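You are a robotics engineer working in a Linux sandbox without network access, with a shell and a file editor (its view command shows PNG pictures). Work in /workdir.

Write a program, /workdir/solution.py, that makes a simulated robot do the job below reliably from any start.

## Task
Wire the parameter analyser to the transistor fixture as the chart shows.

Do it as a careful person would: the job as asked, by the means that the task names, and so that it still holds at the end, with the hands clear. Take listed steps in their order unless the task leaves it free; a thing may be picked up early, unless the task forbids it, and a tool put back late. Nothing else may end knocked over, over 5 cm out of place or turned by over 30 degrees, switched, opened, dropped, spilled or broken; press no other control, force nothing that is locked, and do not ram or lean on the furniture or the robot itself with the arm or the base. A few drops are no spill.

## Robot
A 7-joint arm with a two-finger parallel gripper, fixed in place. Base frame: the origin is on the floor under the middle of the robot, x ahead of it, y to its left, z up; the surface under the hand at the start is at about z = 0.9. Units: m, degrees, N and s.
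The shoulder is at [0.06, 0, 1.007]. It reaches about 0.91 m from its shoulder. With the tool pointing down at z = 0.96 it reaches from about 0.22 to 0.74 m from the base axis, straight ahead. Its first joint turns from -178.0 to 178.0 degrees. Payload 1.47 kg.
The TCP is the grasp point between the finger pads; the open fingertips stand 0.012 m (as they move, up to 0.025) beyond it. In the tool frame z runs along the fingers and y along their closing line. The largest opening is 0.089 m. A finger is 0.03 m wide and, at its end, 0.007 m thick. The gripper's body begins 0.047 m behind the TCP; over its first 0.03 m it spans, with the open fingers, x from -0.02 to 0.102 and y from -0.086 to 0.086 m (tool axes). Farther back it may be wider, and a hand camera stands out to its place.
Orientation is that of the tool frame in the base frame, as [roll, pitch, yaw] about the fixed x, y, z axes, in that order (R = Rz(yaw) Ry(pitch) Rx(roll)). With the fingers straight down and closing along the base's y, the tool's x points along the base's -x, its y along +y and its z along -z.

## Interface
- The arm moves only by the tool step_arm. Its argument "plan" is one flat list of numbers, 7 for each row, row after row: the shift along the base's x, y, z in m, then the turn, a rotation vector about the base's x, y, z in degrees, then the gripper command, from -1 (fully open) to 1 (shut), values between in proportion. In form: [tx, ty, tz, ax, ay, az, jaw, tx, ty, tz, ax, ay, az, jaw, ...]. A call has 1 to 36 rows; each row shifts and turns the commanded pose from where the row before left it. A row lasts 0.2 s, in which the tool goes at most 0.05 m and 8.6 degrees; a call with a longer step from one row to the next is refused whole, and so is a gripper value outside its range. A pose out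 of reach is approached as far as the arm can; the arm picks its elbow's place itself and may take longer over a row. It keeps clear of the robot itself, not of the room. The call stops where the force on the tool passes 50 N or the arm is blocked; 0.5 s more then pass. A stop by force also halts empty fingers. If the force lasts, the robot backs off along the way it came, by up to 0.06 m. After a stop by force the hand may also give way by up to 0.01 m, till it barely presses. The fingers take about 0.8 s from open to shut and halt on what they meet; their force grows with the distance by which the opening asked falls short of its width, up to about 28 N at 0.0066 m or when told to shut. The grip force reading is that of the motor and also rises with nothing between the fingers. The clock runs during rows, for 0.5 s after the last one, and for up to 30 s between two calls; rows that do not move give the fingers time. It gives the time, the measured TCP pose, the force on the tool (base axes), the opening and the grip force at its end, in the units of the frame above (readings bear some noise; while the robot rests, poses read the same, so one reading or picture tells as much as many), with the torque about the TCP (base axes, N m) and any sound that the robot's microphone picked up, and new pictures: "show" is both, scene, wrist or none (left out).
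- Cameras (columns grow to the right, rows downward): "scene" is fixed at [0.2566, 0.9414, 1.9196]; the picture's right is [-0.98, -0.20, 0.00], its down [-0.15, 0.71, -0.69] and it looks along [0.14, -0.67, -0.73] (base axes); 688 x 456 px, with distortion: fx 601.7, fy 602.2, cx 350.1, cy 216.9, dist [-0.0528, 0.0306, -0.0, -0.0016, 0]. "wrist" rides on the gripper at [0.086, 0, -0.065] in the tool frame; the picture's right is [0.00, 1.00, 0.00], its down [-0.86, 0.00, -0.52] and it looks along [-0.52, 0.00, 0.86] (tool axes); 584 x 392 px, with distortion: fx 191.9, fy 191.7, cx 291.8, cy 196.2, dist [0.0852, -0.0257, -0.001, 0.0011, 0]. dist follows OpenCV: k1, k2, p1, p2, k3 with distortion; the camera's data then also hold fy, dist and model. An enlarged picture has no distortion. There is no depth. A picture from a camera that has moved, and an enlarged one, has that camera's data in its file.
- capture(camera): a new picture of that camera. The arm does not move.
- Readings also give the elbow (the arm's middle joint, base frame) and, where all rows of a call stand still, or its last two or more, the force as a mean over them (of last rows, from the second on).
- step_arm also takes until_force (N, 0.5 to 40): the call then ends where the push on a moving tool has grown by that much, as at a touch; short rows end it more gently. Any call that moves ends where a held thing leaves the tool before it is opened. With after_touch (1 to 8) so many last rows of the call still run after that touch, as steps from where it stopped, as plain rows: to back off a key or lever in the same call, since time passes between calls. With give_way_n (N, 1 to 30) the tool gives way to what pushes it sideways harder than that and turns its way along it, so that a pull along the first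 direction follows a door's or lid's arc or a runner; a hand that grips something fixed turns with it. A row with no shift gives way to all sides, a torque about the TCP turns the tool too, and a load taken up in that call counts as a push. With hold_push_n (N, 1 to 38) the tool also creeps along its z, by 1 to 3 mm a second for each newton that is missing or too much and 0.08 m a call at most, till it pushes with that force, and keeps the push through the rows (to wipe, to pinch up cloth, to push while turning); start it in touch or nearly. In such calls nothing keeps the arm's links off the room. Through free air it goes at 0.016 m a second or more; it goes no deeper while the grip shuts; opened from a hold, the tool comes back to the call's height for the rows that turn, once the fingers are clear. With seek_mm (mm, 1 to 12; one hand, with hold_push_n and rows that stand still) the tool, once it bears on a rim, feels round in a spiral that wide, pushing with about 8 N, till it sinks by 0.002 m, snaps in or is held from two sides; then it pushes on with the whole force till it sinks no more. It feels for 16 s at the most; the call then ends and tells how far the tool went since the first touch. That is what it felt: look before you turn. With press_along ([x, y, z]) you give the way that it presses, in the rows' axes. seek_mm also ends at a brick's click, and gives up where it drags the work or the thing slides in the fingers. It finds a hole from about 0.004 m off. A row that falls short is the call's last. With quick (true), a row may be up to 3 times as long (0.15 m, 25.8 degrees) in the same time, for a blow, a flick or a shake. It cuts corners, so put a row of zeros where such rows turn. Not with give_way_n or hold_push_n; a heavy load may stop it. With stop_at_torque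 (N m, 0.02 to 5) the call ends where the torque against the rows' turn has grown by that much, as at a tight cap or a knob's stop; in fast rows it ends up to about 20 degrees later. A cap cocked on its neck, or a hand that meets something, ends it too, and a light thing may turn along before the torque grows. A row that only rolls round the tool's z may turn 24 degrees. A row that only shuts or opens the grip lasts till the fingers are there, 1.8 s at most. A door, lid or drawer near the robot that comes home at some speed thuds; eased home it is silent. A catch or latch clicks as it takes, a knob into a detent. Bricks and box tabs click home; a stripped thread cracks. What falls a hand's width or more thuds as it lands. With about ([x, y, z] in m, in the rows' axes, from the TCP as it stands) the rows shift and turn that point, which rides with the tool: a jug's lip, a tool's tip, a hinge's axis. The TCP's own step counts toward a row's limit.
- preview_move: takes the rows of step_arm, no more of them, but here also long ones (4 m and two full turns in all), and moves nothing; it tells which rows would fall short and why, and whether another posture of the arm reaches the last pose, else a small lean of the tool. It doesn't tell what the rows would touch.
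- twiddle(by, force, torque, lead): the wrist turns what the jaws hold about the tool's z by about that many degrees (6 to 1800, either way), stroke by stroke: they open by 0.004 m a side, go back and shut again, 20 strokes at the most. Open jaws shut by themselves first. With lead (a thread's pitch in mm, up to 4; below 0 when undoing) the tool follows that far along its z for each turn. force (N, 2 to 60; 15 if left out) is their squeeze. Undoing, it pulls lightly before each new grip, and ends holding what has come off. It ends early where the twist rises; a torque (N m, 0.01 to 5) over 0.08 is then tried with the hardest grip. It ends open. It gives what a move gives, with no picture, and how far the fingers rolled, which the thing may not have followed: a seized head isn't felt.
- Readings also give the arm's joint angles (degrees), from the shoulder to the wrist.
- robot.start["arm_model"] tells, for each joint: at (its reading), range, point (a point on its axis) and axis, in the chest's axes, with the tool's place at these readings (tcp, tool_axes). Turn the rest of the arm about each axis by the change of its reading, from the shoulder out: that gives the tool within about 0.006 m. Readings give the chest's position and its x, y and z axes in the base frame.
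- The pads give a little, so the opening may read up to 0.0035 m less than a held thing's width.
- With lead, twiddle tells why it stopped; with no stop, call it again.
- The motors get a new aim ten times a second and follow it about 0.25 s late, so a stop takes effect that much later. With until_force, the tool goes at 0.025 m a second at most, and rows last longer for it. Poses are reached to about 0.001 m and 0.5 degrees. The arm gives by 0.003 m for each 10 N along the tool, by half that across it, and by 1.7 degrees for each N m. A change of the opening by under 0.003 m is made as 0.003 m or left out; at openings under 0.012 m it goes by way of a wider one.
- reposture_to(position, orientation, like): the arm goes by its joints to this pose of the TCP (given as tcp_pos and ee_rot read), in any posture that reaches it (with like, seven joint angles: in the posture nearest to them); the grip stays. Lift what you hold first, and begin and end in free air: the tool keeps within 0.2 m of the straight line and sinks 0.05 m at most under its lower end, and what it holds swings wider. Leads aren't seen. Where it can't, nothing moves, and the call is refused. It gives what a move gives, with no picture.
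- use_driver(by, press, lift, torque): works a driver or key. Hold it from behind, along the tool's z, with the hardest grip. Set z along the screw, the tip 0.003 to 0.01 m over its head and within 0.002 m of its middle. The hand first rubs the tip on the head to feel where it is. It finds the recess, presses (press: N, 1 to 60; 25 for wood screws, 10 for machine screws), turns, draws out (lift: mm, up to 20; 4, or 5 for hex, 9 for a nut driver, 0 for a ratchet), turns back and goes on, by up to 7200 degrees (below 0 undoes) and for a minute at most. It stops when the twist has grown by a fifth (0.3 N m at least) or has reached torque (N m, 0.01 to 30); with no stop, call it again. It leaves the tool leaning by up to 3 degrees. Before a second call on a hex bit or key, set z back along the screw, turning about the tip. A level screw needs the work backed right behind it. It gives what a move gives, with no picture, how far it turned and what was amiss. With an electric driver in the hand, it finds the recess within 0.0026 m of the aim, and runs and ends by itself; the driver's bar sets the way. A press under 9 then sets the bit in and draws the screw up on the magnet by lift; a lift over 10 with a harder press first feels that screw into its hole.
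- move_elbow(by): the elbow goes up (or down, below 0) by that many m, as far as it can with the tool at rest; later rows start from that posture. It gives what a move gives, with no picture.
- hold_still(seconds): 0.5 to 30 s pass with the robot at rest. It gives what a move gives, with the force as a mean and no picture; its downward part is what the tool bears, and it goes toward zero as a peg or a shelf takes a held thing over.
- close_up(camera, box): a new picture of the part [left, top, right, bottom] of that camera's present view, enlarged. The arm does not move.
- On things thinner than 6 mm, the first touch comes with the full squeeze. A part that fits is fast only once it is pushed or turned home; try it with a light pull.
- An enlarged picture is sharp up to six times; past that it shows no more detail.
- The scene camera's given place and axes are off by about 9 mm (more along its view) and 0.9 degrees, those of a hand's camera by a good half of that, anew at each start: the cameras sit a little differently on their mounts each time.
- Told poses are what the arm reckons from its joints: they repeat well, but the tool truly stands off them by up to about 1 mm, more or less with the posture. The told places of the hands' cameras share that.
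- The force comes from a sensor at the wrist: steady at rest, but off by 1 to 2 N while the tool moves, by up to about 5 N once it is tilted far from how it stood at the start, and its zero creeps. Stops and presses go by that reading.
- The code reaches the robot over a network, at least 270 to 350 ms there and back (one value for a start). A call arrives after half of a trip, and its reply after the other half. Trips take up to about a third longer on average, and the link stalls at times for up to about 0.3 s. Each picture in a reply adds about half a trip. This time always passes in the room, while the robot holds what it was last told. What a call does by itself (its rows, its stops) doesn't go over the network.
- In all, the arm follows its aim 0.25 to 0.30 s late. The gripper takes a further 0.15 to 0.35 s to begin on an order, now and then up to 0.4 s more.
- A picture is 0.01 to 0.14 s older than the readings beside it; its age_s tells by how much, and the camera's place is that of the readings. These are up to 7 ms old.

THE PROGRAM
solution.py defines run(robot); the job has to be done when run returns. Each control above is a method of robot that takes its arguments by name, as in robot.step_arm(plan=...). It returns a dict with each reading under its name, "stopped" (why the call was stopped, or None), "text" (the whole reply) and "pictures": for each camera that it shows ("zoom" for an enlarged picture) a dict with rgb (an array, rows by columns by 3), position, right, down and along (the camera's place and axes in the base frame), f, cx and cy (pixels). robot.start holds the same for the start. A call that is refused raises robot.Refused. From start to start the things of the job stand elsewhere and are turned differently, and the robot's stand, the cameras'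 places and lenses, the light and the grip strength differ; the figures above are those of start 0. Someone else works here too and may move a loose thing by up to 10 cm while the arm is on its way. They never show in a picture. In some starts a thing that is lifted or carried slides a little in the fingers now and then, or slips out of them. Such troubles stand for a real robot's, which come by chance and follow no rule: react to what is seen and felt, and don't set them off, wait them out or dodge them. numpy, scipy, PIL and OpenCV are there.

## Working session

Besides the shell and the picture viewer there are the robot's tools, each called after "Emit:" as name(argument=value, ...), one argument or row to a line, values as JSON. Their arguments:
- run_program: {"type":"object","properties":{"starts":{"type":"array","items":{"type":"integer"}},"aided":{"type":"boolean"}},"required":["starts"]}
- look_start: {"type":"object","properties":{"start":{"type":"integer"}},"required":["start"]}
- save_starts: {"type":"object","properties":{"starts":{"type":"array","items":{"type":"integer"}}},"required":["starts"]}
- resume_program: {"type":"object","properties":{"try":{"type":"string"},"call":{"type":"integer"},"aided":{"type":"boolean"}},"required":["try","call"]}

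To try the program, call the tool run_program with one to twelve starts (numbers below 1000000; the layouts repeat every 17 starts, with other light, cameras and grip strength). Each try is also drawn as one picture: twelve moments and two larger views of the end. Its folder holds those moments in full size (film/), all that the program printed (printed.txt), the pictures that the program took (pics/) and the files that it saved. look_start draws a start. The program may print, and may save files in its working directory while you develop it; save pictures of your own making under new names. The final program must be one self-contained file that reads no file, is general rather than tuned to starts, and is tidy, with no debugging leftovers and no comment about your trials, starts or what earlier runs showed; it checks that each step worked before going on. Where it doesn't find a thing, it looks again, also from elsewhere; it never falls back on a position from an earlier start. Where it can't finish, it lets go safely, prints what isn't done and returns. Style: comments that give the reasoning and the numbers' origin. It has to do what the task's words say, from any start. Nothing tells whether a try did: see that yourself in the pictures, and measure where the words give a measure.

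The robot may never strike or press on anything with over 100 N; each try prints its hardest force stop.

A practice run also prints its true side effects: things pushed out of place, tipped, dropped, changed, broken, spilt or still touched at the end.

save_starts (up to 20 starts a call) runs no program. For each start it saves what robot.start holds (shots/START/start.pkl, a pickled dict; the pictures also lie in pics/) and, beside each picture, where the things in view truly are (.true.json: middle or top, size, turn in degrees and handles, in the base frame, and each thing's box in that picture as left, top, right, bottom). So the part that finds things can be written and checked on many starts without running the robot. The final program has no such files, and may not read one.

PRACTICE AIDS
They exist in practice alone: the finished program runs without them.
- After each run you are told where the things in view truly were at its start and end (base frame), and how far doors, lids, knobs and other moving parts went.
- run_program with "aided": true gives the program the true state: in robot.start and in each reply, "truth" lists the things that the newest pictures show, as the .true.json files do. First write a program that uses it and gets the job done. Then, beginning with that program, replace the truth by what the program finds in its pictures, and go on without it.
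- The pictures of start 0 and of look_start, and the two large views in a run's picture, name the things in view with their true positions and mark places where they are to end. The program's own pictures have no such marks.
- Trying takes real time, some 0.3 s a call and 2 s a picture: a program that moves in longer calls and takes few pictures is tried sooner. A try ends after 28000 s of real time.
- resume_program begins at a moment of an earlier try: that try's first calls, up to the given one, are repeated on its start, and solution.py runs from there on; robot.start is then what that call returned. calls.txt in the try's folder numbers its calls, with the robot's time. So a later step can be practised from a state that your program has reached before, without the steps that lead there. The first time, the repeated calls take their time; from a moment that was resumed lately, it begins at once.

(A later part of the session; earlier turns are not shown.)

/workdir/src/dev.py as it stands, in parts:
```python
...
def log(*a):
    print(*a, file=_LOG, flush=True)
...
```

Emit:
run_program(
  starts=[131,132,133,134,135,136,137,138,139,140,141,142],
)

```text
start 131: the program ran to its end; ended at 1481 s after 807 calls; force stops 0; side effects: none; picture: runs/055_start131/film.png
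truly, at the start (base frame, m): red lead middle [0.286, 0.089, 0.902]; red plug middle [0.302, 0.42, 0.906], turned 0.0 degrees; red plug middle [0.273, -0.242, 0.906], turned 178.0 degrees; orange lead middle [0.446, 0.013, 0.903]; orange plug middle [0.456, 0.338, 0.906], turned 11.0 degrees; orange plug middle [0.447, -0.313, 0.906], turned 177.0 degrees; blue lead middle [0.28, 0.07, 0.903]; blue plug middle [0.27, 0.398, 0.906], turned -11.0 degrees; blue plug middle [0.303, -0.26, 0.906], turned -177.0 degrees; green lead middle [0.379, 0.112, 0.902]; green plug middle [0.349, 0.44, 0.906], turned 12.0 degrees; green plug middle [0.397, -0.219, 0.906], turned -176.0 degrees; yellow lead middle [0.512, 0.101, 0.902]; yellow plug middle [0.505, 0.433, 0.906], turned 1.0 degrees; yellow plug middle [0.521, -0.231, 0.906], turned -179.0 degrees; black lead middle [0.369, -0.064, 0.902]
truly, at the end (base frame, m): red lead middle [0.561, 0.112, 0.974]; red plug middle [0.625, 0.294, 0.983], turned 70.0 degrees; red plug middle [0.615, -0.098, 0.968], turned 111.0 degrees; orange lead middle [0.549, 0.141, 0.958]; orange plug middle [0.625, 0.256, 0.983], turned 62.0 degrees; orange plug middle [0.614, -0.022, 0.968], turned 123.0 degrees; blue lead middle [0.548, 0.035, 0.957]; blue plug middle [0.625, 0.218, 0.983], turned 67.0 degrees; blue plug middle [0.615, -0.136, 0.968], turned 111.0 degrees; green lead middle [0.54, 0.06, 0.956]; green plug middle [0.625, 0.18, 0.983], turned 63.0 degrees; green plug middle [0.615, -0.06, 0.968], turned 117.0 degrees; yellow lead middle [0.584, -0.039, 0.962]; yellow plug middle [0.625, 0.142, 0.983], turned 60.0 degrees; yellow plug middle [0.616, -0.212, 0.968], turned 114.0 degrees; black lead middle [0.563, -0.08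, 0.967]
All seven leads are wired as the chart shows.

start 132: the program ran to its end; ended at 1376 s after 787 calls; force stops 0; side effects: none; picture: runs/055_start132/film.png
truly, at the start (base frame, m): red lead middle [0.343, -0.062, 0.902]; red plug middle [0.332, 0.27, 0.906], turned 2.0 degrees; red plug middle [0.355, -0.394, 0.906], turned -178.0 degrees; orange lead middle [0.405, 0.095, 0.902]; orange plug middle [0.363, 0.424, 0.906], turned 7.0 degrees; orange plug middle [0.45, -0.233, 0.906], turned -178.0 degrees; blue lead middle [0.296, -0.004, 0.902]; blue plug middle [0.273, 0.327, 0.906], turned 4.0 degrees; blue plug middle [0.316, -0.335, 0.906], turned -176.0 degrees; green lead middle [0.441, 0.016, 0.904]; green plug middle [0.464, 0.339, 0.906], turned -4.0 degrees; green plug middle [0.418, -0.303, 0.906], turned -172.0 degrees; yellow lead middle [0.542, -0.03, 0.902]; yellow plug middle [0.536, 0.301, 0.906], turned 1.0 degrees; yellow plug middle [0.551, -0.362, 0.906], turned -179.0 degrees; black lead middle [0.457, -0.029, 0.903]
truly, at the end (base frame, m): red lead middle [0.565, 0.092, 0.973]; red plug middle [0.625, 0.294, 0.983], turned 68.0 degrees; red plug middle [0.625, -0.122, 0.968], turned 111.0 degrees; orange lead middle [0.562, 0.098, 0.967]; orange plug middle [0.625, 0.256, 0.983], turned 70.0 degrees; orange plug middle [0.625, -0.046, 0.968], turned 113.0 degrees; blue lead middle [0.569, 0.042, 0.98]; blue plug middle [0.625, 0.218, 0.983], turned 70.0 degrees; blue plug middle [0.625, -0.16, 0.968], turned 109.0 degrees; green lead middle [0.544, 0.036, 0.955]; green plug middle [0.625, 0.18, 0.983], turned 152.0 degrees; green plug middle [0.625, -0.084, 0.968], turned 117.0 degrees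; yellow lead middle [0.587, -0.059, 0.958]; yellow plug middle [0.625, 0.142, 0.983], turned 70.0 degrees; yellow plug middle [0.625, -0.236, 0.968], turned 117.0 degrees; black lead middle [0.555, -0.072, 0.955]
All seven leads are wired as the chart shows.

start 133: the program ran to its end; ended at 2171 s after 1199 calls; force stops 0; side effects: none; picture: runs/055_start133/film.png
truly, at the start (base frame, m): red lead middle [0.38, 0.039, 0.902]; red plug middle [0.384, 0.371, 0.906], turned -1.0 degrees; red plug middle [0.376, -0.293, 0.906], turned 179.0 degrees; orange lead middle [0.501, -0.05, 0.902]; orange plug middle [0.517, 0.281, 0.906], turned -4.0 degrees; orange plug middle [0.483, -0.382, 0.906], turned 177.0 degrees; blue lead middle [0.347, -0.003, 0.902]; blue plug middle [0.346, 0.329, 0.906], turned 0.0 degrees; blue plug middle [0.344, -0.335, 0.906], turned 180.0 degrees; green lead middle [0.487, 0.116, 0.902]; green plug middle [0.521, 0.447, 0.906], turned -4.0 degrees; green plug middle [0.453, -0.214, 0.906], turned 174.0 degrees; yellow lead middle [0.65, -0.013, 0.902]; yellow plug middle [0.596, 0.314, 0.906], turned 10.0 degrees; yellow plug middle [0.706, -0.34, 0.908], turned -171.0 degrees; black lead middle [0.464, 0.044, 0.902]
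truly, at the end (base frame, m): red lead middle [0.62, 0.102, 0.966]; red plug middle [0.676, 0.287, 0.983], turned 74.0 degrees; red plug middle [0.672, -0.107, 0.968], turned 120.0 degrees; orange lead middle [0.641, 0.07, 0.971]; orange plug middle [0.68, 0.249, 0.983], turned -22.0 degrees; orange plug middle [0.662, -0.031, 0.968], turned 115.0 degrees; blue lead middle [0.626, 0.02, 0.961]; blue plug middle [0.683, 0.211, 0.983], turned 67.0 degrees; blue plug middle [0.677, -0.144, 0.968], turned 134.0 degrees; green lead middle [0.62, 0.024, 0.962]; green plug middle [0.686, 0.174, 0.983], turned 69.0 degrees; green plug middle [0.667, -0.069, 0.968], turned 120.0 degrees; yellow lead middle [0.628, -0.036, 0.96]; yellow plug middle [0.689, 0.136, 0.983], turned 64.0 degrees; yellow plug middle [0.687, -0.22, 0.968], turned 124.0 degrees; black lead middle [0.625, -0.09, 0.97]
All seven leads are wired as the chart shows.

start 134: the program ran to its end; ended at 2361 s after 1337 calls; force stops 0; side effects: none; picture: runs/055_start134/film.png
truly, at the start (base frame, m): red lead middle [0.379, -0.091, 0.902]; red plug middle [0.384, 0.241, 0.906], turned -1.0 degrees; red plug middle [0.374, -0.423, 0.906], turned 179.0 degrees; orange lead middle [0.501, -0.15, 0.902]; orange plug middle [0.517, 0.181, 0.906], turned -4.0 degrees; orange plug middle [0.472, -0.48, 0.906], turned 174.0 degrees; blue lead middle [0.442, -0.002, 0.902]; blue plug middle [0.415, 0.328, 0.906], turned 8.0 degrees; blue plug middle [0.399, -0.325, 0.907], turned 157.0 degrees; green lead middle [0.497, -0.072, 0.903]; green plug middle [0.491, 0.26, 0.906], turned 0.0 degrees; green plug middle [0.5, -0.402, 0.906], turned 168.0 degrees; yellow lead middle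 [0.587, -0.105, 0.902]; yellow plug middle [0.593, 0.227, 0.906], turned -1.0 degrees; yellow plug middle [0.584, -0.437, 0.906], turned 179.0 degrees; black lead middle [0.412, -0.123, 0.902]
truly, at the end (base frame, m): red lead middle [0.596, -0.005, 0.963]; red plug middle [0.675, 0.194, 0.983], turned 64.0 degrees; red plug middle [0.666, -0.209, 0.968], turned 114.0 degrees; orange lead middle [0.606, -0.007, 0.954]; orange plug middle [0.675, 0.156, 0.983], turned -22.0 degrees; orange plug middle [0.669, -0.133, 0.968], turned 100.0 degrees; blue lead middle [0.606, -0.033, 0.977]; blue plug middle [0.675, 0.118, 0.983], turned -20.0 degrees; blue plug middle [0.664, -0.247, 0.968], turned 117.0 degrees; green lead middle [0.6, -0.058, 0.956]; green plug middle [0.675, 0.08, 0.983], turned 56.0 degrees; green plug middle [0.668, -0.171, 0.968], turned 106.0 degrees; yellow lead middle [0.636, -0.145, 0.964]; yellow plug middle [0.675, 0.042, 0.983], turned 60.0 degrees; yellow plug middle [0.661, -0.323, 0.968], turned 117.0 degrees; black lead middle [0.602, -0.187, 0.975]
All seven leads are wired as the chart shows.

start 135: the program ran to its end; ended at 1817 s after 1039 calls; force stops 0; side effects: none; picture: runs/055_start135/film.png
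truly, at the start (base frame, m): red lead middle [0.388, 0.074, 0.902]; red plug middle [0.389, 0.406, 0.906], turned 0.0 degrees; red plug middle [0.388, -0.258, 0.906], turned 180.0 degrees; orange lead middle [0.535, 0.1, 0.902]; orange plug middle [0.582, 0.429, 0.906], turned -8.0 degrees; orange plug middle [0.486, -0.228, 0.906], turned 173.0 degrees; blue lead middle [0.358, -0.051, 0.902]; blue plug middle [0.337, 0.28, 0.906], turned 3.0 degrees; blue plug middle [0.377, -0.383, 0.906], turned -177.0 degrees; green lead middle [0.489, 0.02, 0.902]; green plug middle [0.505, 0.352, 0.906], turned -3.0 degrees; green plug middle [0.475, -0.312, 0.906], turned 179.0 degrees; yellow lead middle [0.584, -0.002, 0.902]; yellow plug middle [0.585, 0.329, 0.906], turned -1.0 degrees; yellow plug middle [0.585, -0.333, 0.906], turned -180.0 degrees; black lead middle [0.439, 0.023, 0.902]
truly, at the end (base frame, m): red lead middle [0.619, 0.103, 0.976]; red plug middle [0.674, 0.294, 0.983], turned 70.0 degrees; red plug middle [0.683, -0.107, 0.968], turned 108.0 degrees; orange lead middle [0.622, 0.135, 0.972]; orange plug middle [0.675, 0.256, 0.983], turned 63.0 degrees; orange plug middle [0.686, -0.031, 0.968], turned 114.0 degrees; blue lead middle [0.618, 0.01, 0.956]; blue plug middle [0.675, 0.218, 0.983], turned 67.0 degrees; blue plug middle [0.682, -0.145, 0.968], turned 129.0 degrees; green lead middle [0.59, 0.044, 0.962]; green plug middle [0.675, 0.18, 0.983], turned 154.0 degrees; green plug middle [0.685, -0.069, 0.968], turned 113.0 degrees; yellow lead middle [0.612, -0.036, 0.96]; yellow plug middle [0.675, 0.142, 0.983], turned 61.0 degrees; yellow plug middle [0.678, -0.221, 0.968], turned 112.0 degrees; black lead middle [0.616, -0.08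, 0.967]
All seven leads are wired as the chart shows.

start 136: the program ran to its end; ended at 1744 s after 974 calls; force stops 0; side effects: none; picture: runs/055_start136/film.png
truly, at the start (base frame, m): red lead middle [0.335, -0.083, 0.902]; red plug middle [0.328, 0.249, 0.906], turned 1.0 degrees; red plug middle [0.341, -0.415, 0.906], turned -179.0 degrees; orange lead middle [0.477, -0.117, 0.902]; orange plug middle [0.453, 0.214, 0.906], turned 4.0 degrees; orange plug middle [0.498, -0.448, 0.906], turned -176.0 degrees; blue lead middle [0.288, -0.068, 0.902]; blue plug middle [0.29, 0.265, 0.906], turned -1.0 degrees; blue plug middle [0.283, -0.399, 0.906], turned 179.0 degrees; green lead middle [0.396, 0.073, 0.903]; green plug middle [0.355, 0.392, 0.906], turned -11.0 degrees; green plug middle [0.422, -0.252, 0.906], turned -174.0 degrees; yellow lead middle [0.56, 0.053, 0.903]; yellow plug middle [0.582, 0.384, 0.906], turned -3.0 degrees; yellow plug middle [0.546, -0.276, 0.906], turned -178.0 degrees; black lead middle [0.384, -0.002, 0.902]
truly, at the end (base frame, m): red lead middle [0.587, 0.048, 0.977]; red plug middle [0.645, 0.25, 0.983], turned 65.0 degrees; red plug middle [0.638, -0.174, 0.968], turned 113.0 degrees; orange lead middle [0.578, 0.056, 0.963]; orange plug middle [0.642, 0.212, 0.983], turned 60.0 degrees; orange plug middle [0.634, -0.098, 0.968], turned 117.0 degrees; blue lead middle [0.585, -0.041, 0.963]; blue plug middle [0.639, 0.174, 0.983], turned 58.0 degrees; blue plug middle [0.639, -0.212, 0.968], turned 124.0 degrees; green lead middle [0.579, -0.016, 0.97]; green plug middle [0.636, 0.136, 0.983], turned 63.0 degrees; green plug middle [0.636, -0.136, 0.968], turned 116.0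 degrees; yellow lead middle [0.606, -0.092, 0.969]; yellow plug middle [0.632, 0.099, 0.983], turned 54.0 degrees; yellow plug middle [0.643, -0.287, 0.968], turned 120.0 degrees; black lead middle [0.59, -0.137, 0.972]
All seven leads are wired as the chart shows.

start 137: the program ran to its end; ended at 1656 s after 927 calls; force stops 0; side effects: none; picture: runs/055_start137/film.png
truly, at the start (base frame, m): red lead middle [0.335, -0.086, 0.902]; red plug middle [0.334, 0.246, 0.906], turned 0.0 degrees; red plug middle [0.335, -0.418, 0.906], turned -180.0 degrees; orange lead middle [0.545, 0.034, 0.902]; orange plug middle [0.536, 0.366, 0.906], turned 1.0 degrees; orange plug middle [0.55, -0.298, 0.906], turned -179.0 degrees; blue lead middle [0.289, 0.002, 0.902]; blue plug middle [0.299, 0.334, 0.906], turned -2.0 degrees; blue plug middle [0.276, -0.33, 0.906], turned 178.0 degrees; green lead middle [0.382, 0.056, 0.903]; green plug middle [0.396, 0.386, 0.906], turned -4.0 degrees; green plug middle [0.358, -0.274, 0.906], turned 174.0 degrees; yellow lead middle [0.523, -0.065, 0.902]; yellow plug middle [0.524, 0.267, 0.906], turned 0.0 degrees; yellow plug middle [0.524, -0.397, 0.906], turned -180.0 degrees; black lead middle [0.402, -0.087, 0.902]
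truly, at the end (base frame, m): red lead middle [0.566, 0.044, 0.971]; red plug middle [0.625, 0.244, 0.983], turned 66.0 degrees; red plug middle [0.625, -0.171, 0.968], turned 112.0 degrees; orange lead middle [0.568, 0.025, 0.965]; orange plug middle [0.625, 0.206, 0.983], turned 76.0 degrees; orange plug middle [0.625, -0.095, 0.968], turned 125.0 degrees; blue lead middle [0.554, -0.03, 0.969]; blue plug middle [0.625, 0.168, 0.983], turned 68.0 degrees; blue plug middle [0.624, -0.21, 0.969], turned 110.0 degrees; green lead middle [0.544, -0.019, 0.954]; green plug middle [0.625, 0.13, 0.983], turned 61.0 degrees; green plug middle [0.625, -0.133, 0.968], turned 119.0 degrees; yellow lead middle [0.565, -0.077, 0.953]; yellow plug middle [0.625, 0.092, 0.983], turned 58.0 degrees; yellow plug middle [0.624, -0.285, 0.968], turned 118.0 degrees; black lead middle [0.566, -0.136, 0.971]
All seven leads are wired as the chart shows.

start 138: the program ran to its end; ended at 1659 s after 926 calls; force stops 0; side effects: none; picture: runs/055_start138/film.png
truly, at the start (base frame, m): red lead middle [0.384, 0.093, 0.902]; red plug middle [0.388, 0.425, 0.906], turned -1.0 degrees; red plug middle [0.381, -0.239, 0.906], turned 179.0 degrees; orange lead middle [0.502, 0.058, 0.902]; orange plug middle [0.496, 0.39, 0.906], turned 1.0 degrees; orange plug middle [0.506, -0.274, 0.906], turned -179.0 degrees; blue lead middle [0.338, -0.003, 0.902]; blue plug middle [0.336, 0.329, 0.906], turned 0.0 degrees; blue plug middle [0.337, -0.335, 0.906], turned -180.0 degrees; green lead middle [0.428, 0.169, 0.903]; green plug middle [0.39, 0.499, 0.906], turned 7.0 degrees; green plug middle [0.487, -0.157, 0.907], turned -163.0 degrees; yellow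 lead middle [0.595, 0.023, 0.903]; yellow plug middle [0.581, 0.354, 0.906], turned 3.0 degrees; yellow plug middle [0.602, -0.309, 0.906], turned -179.0 degrees; black lead middle [0.448, 0.053, 0.902]
truly, at the end (base frame, m): red lead middle [0.614, 0.149, 0.971]; red plug middle [0.675, 0.344, 0.983], turned 69.0 degrees; red plug middle [0.67, -0.062, 0.968], turned 108.0 degrees; orange lead middle [0.626, 0.193, 0.971]; orange plug middle [0.675, 0.306, 0.983], turned 60.0 degrees; orange plug middle [0.673, 0.014, 0.968], turned 111.0 degrees; blue lead middle [0.601, 0.089, 0.967]; blue plug middle [0.675, 0.268, 0.983], turned 70.0 degrees; blue plug middle [0.668, -0.1, 0.968], turned 108.0 degrees; green lead middle [0.593, 0.09, 0.954]; green plug middle [0.675, 0.23, 0.983], turned 64.0 degrees; green plug middle [0.671, -0.024, 0.968], turned 113.0 degrees; yellow lead middle [0.638, -0.002, 0.963]; yellow plug middle [0.675, 0.192, 0.983], turned 69.0 degrees; yellow plug middle [0.664, -0.176, 0.968], turned 112.0 degrees; black lead middle [0.611, -0.027, 0.967]
All seven leads are wired as the chart shows.

start 139: the program ran to its end; ended at 1780 s after 1030 calls; force stops 0; side effects: none; picture: runs/055_start139/film.png
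truly, at the start (base frame, m): red lead middle [0.386, -0.027, 0.902]; red plug middle [0.376, 0.305, 0.906], turned 2.0 degrees; red plug middle [0.396, -0.359, 0.906], turned -178.0 degrees; orange lead middle [0.571, 0.04, 0.902]; orange plug middle [0.624, 0.366, 0.906], turned -8.0 degrees; orange plug middle [0.507, -0.284, 0.906], turned 170.0 degrees; blue lead middle [0.344, -0.002, 0.902]; blue plug middle [0.345, 0.33, 0.906], turned 0.0 degrees; blue plug middle [0.339, -0.333, 0.906], turned 180.0 degrees; green lead middle [0.46, -0.006, 0.903]; green plug middle [0.46, 0.324, 0.906], turned 0.0 degrees; green plug middle [0.457, -0.332, 0.906], turned -168.0 degrees; yellow lead middle [0.586, -0.061, 0.903]; yellow plug middle [0.587, 0.27, 0.907], turned 4.0 degrees; yellow plug middle [0.581, -0.392, 0.906], turned 179.0 degrees; black lead middle [0.454, -0.121, 0.902]
truly, at the end (base frame, m): red lead middle [0.62, 0.046, 0.97]; red plug middle [0.675, 0.244, 0.983], turned 68.0 degrees; red plug middle [0.67, -0.169, 0.968], turned 110.0 degrees; orange lead middle [0.626, 0.042, 0.954]; orange plug middle [0.675, 0.206, 0.983], turned -27.0 degrees; orange plug middle [0.671, -0.093, 0.968], turned 98.0 degrees; blue lead middle [0.619, -0.032, 0.968]; blue plug middle [0.675, 0.168, 0.983], turned 70.0 degrees; blue plug middle [0.67, -0.207, 0.968], turned 109.0 degrees; green lead middle [0.604, 0.026, 0.958]; green plug middle [0.675, 0.13, 0.983], turned 65.0 degrees; green plug middle [0.671, -0.131, 0.968], turned 117.0 degrees; yellow lead middle [0.633, -0.108, 0.959]; yellow plug middle [0.675, 0.092, 0.983], turned 68.0 degrees; yellow plug middle [0.669, -0.283, 0.968], turned 110.0 degrees; black lead middle [0.63, -0.149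, 0.973]
All seven leads are wired as the chart shows.

start 140: the program ran to its end; ended at 1913 s after 1083 calls; force stops 0; side effects: none; picture: runs/055_start140/film.png
truly, at the start (base frame, m): red lead middle [0.411, 0.132, 0.902]; red plug middle [0.429, 0.464, 0.906], turned -1.0 degrees; red plug middle [0.391, -0.199, 0.906], turned 178.0 degrees; orange lead middle [0.546, 0.149, 0.903]; orange plug middle [0.573, 0.478, 0.906], turned -6.0 degrees; orange plug middle [0.503, -0.178, 0.906], turned 173.0 degrees; blue lead middle [0.344, 0.029, 0.902]; blue plug middle [0.322, 0.357, 0.906], turned 5.0 degrees; blue plug middle [0.372, -0.294, 0.906], turned 170.0 degrees; green lead middle [0.528, -0.016, 0.902]; green plug middle [0.522, 0.315, 0.906], turned 1.0 degrees; green plug middle [0.534, -0.348, 0.906], turned -179.0 degrees; yellow lead middle [0.598, 0.155, 0.902]; yellow plug middle [0.632, 0.485, 0.906], turned -5.0 degrees; yellow plug middle [0.57, -0.175, 0.906], turned 174.0 degrees; black lead middle [0.374, 0.042, 0.903]
truly, at the end (base frame, m): red lead middle [0.623, 0.144, 0.971]; red plug middle [0.692, 0.349, 0.983], turned 63.0 degrees; red plug middle [0.67, -0.08, 0.968], turned 115.0 degrees; orange lead middle [0.614, 0.191, 0.96]; orange plug middle [0.69, 0.311, 0.983], turned 57.0 degrees; orange plug middle [0.668, -0.004, 0.968], turned 127.0 degrees; blue lead middle [0.627, 0.099, 0.979]; blue plug middle [0.687, 0.273, 0.983], turned 66.0 degrees; blue plug middle [0.671, -0.118, 0.968], turned 111.0 degrees; green lead middle [0.603, 0.069, 0.968]; green plug middle [0.684, 0.235, 0.983], turned -124.0 degrees; green plug middle [0.669, -0.042, 0.968], turned 123.0 degrees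; yellow lead middle [0.668, 0.024, 0.984]; yellow plug middle [0.681, 0.197, 0.983], turned 67.0 degrees; yellow plug middle [0.673, -0.194, 0.968], turned 113.0 degrees; black lead middle [0.61, -0.038, 0.969]
All seven leads are wired as the chart shows.

start 141: the program ran to its end; ended at 1567 s after 915 calls; force stops 0; side effects: none; picture: runs/055_start141/film.png
truly, at the start (base frame, m): red lead middle [0.329, 0.01, 0.903]; red plug middle [0.327, 0.339, 0.906], turned 3.0 degrees; red plug middle [0.323, -0.317, 0.906], turned 179.0 degrees; orange lead middle [0.384, 0.127, 0.903]; orange plug middle [0.318, 0.452, 0.906], turned 11.0 degrees; orange plug middle [0.445, -0.198, 0.906], turned -168.0 degrees; blue lead middle [0.335, 0.111, 0.903]; blue plug middle [0.387, 0.438, 0.906], turned -8.0 degrees; blue plug middle [0.292, -0.218, 0.906], turned 172.0 degrees; green lead middle [0.423, -0.054, 0.902]; green plug middle [0.425, 0.278, 0.906], turned -1.0 degrees; green plug middle [0.422, -0.385, 0.906], turned 180.0 degrees; yellow lead middle [0.522, -0.043, 0.904]; yellow plug middle [0.525, 0.287, 0.906], turned -11.0 degrees; yellow plug middle [0.534, -0.375, 0.906], turned -179.0 degrees; black lead middle [0.384, 0.103, 0.903]
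truly, at the end (base frame, m): red lead middle [0.565, 0.104, 0.954]; red plug middle [0.625, 0.294, 0.983], turned 65.0 degrees; red plug middle [0.623, -0.128, 0.968], turned 119.0 degrees; orange lead middle [0.553, 0.091, 0.961]; orange plug middle [0.625, 0.256, 0.983], turned 69.0 degrees; orange plug middle [0.619, -0.052, 0.968], turned 115.0 degrees; blue lead middle [0.554, 0.03, 0.952]; blue plug middle [0.625, 0.218, 0.983], turned 63.0 degrees; blue plug middle [0.625, -0.166, 0.968], turned 118.0 degrees; green lead middle [0.538, 0.051, 0.971]; green plug middle [0.625, 0.18, 0.983], turned 160.0 degrees; green plug middle [0.621, -0.09, 0.968], turned 114.0 degrees; yellow lead middle [0.582, -0.068, 0.96]; yellow plug middle [0.625, 0.142, 0.983], turned 62.0 degrees; yellow plug middle [0.63, -0.242, 0.968], turned 123.0 degrees; black lead middle [0.577, -0.089, 0.97]
All seven leads are wired as the chart shows.

start 142: the program ran to its end; ended at 1763 s after 970 calls; force stops 0; side effects: none; picture: runs/055_start142/film.png
truly, at the start (base frame, m): red lead middle [0.23, 0.327, 0.902]; red plug middle [-0.004, 0.563, 0.906], turned 45.0 degrees; red plug middle [0.463, 0.092, 0.906], turned -135.0 degrees; orange lead middle [0.393, 0.333, 0.902]; orange plug middle [0.158, 0.568, 0.906], turned 52.0 degrees; orange plug middle [0.625, 0.096, 0.906], turned -134.0 degrees; blue lead middle [0.236, 0.242, 0.902]; blue plug middle [0.01, 0.485, 0.906], turned 43.0 degrees; blue plug middle [0.46, -0.003, 0.906], turned -137.0 degrees; green lead middle [0.313, 0.37, 0.903]; green plug middle [0.08, 0.606, 0.907], turned 47.0 degrees; green plug middle [0.539, 0.127, 0.906], turned -137.0 degrees; yellow lead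 middle [0.4, 0.417, 0.902]; yellow plug middle [0.168, 0.655, 0.906], turned 44.0 degrees; yellow plug middle [0.634, 0.181, 0.906], turned -136.0 degrees; black lead middle [0.244, 0.414, 0.902]
truly, at the end (base frame, m): red lead middle [0.373, 0.494, 0.964]; red plug middle [0.27, 0.685, 0.983], turned 113.0 degrees; red plug middle [0.56, 0.375, 0.968], turned 157.0 degrees; orange lead middle [0.378, 0.505, 0.954]; orange plug middle [0.296, 0.659, 0.983], turned 107.0 degrees; orange plug middle [0.507, 0.429, 0.968], turned 156.0 degrees; blue lead middle [0.407, 0.471, 0.971]; blue plug middle [0.324, 0.631, 0.983], turned 115.0 degrees; blue plug middle [0.587, 0.348, 0.968], turned 154.0 degrees; green lead middle [0.396, 0.486, 0.965]; green plug middle [0.35, 0.605, 0.983], turned 106.0 degrees; green plug middle [0.533, 0.402, 0.968], turned 152.0 degrees; yellow lead middle [0.491, 0.422, 0.962]; yellow plug middle [0.377, 0.578, 0.983], turned 120.0 degrees; yellow plug middle [0.64, 0.293, 0.968], turned 156.0 degrees; black lead middle [0.494, 0.376, 0.964]
All seven leads are wired as the chart shows.
```

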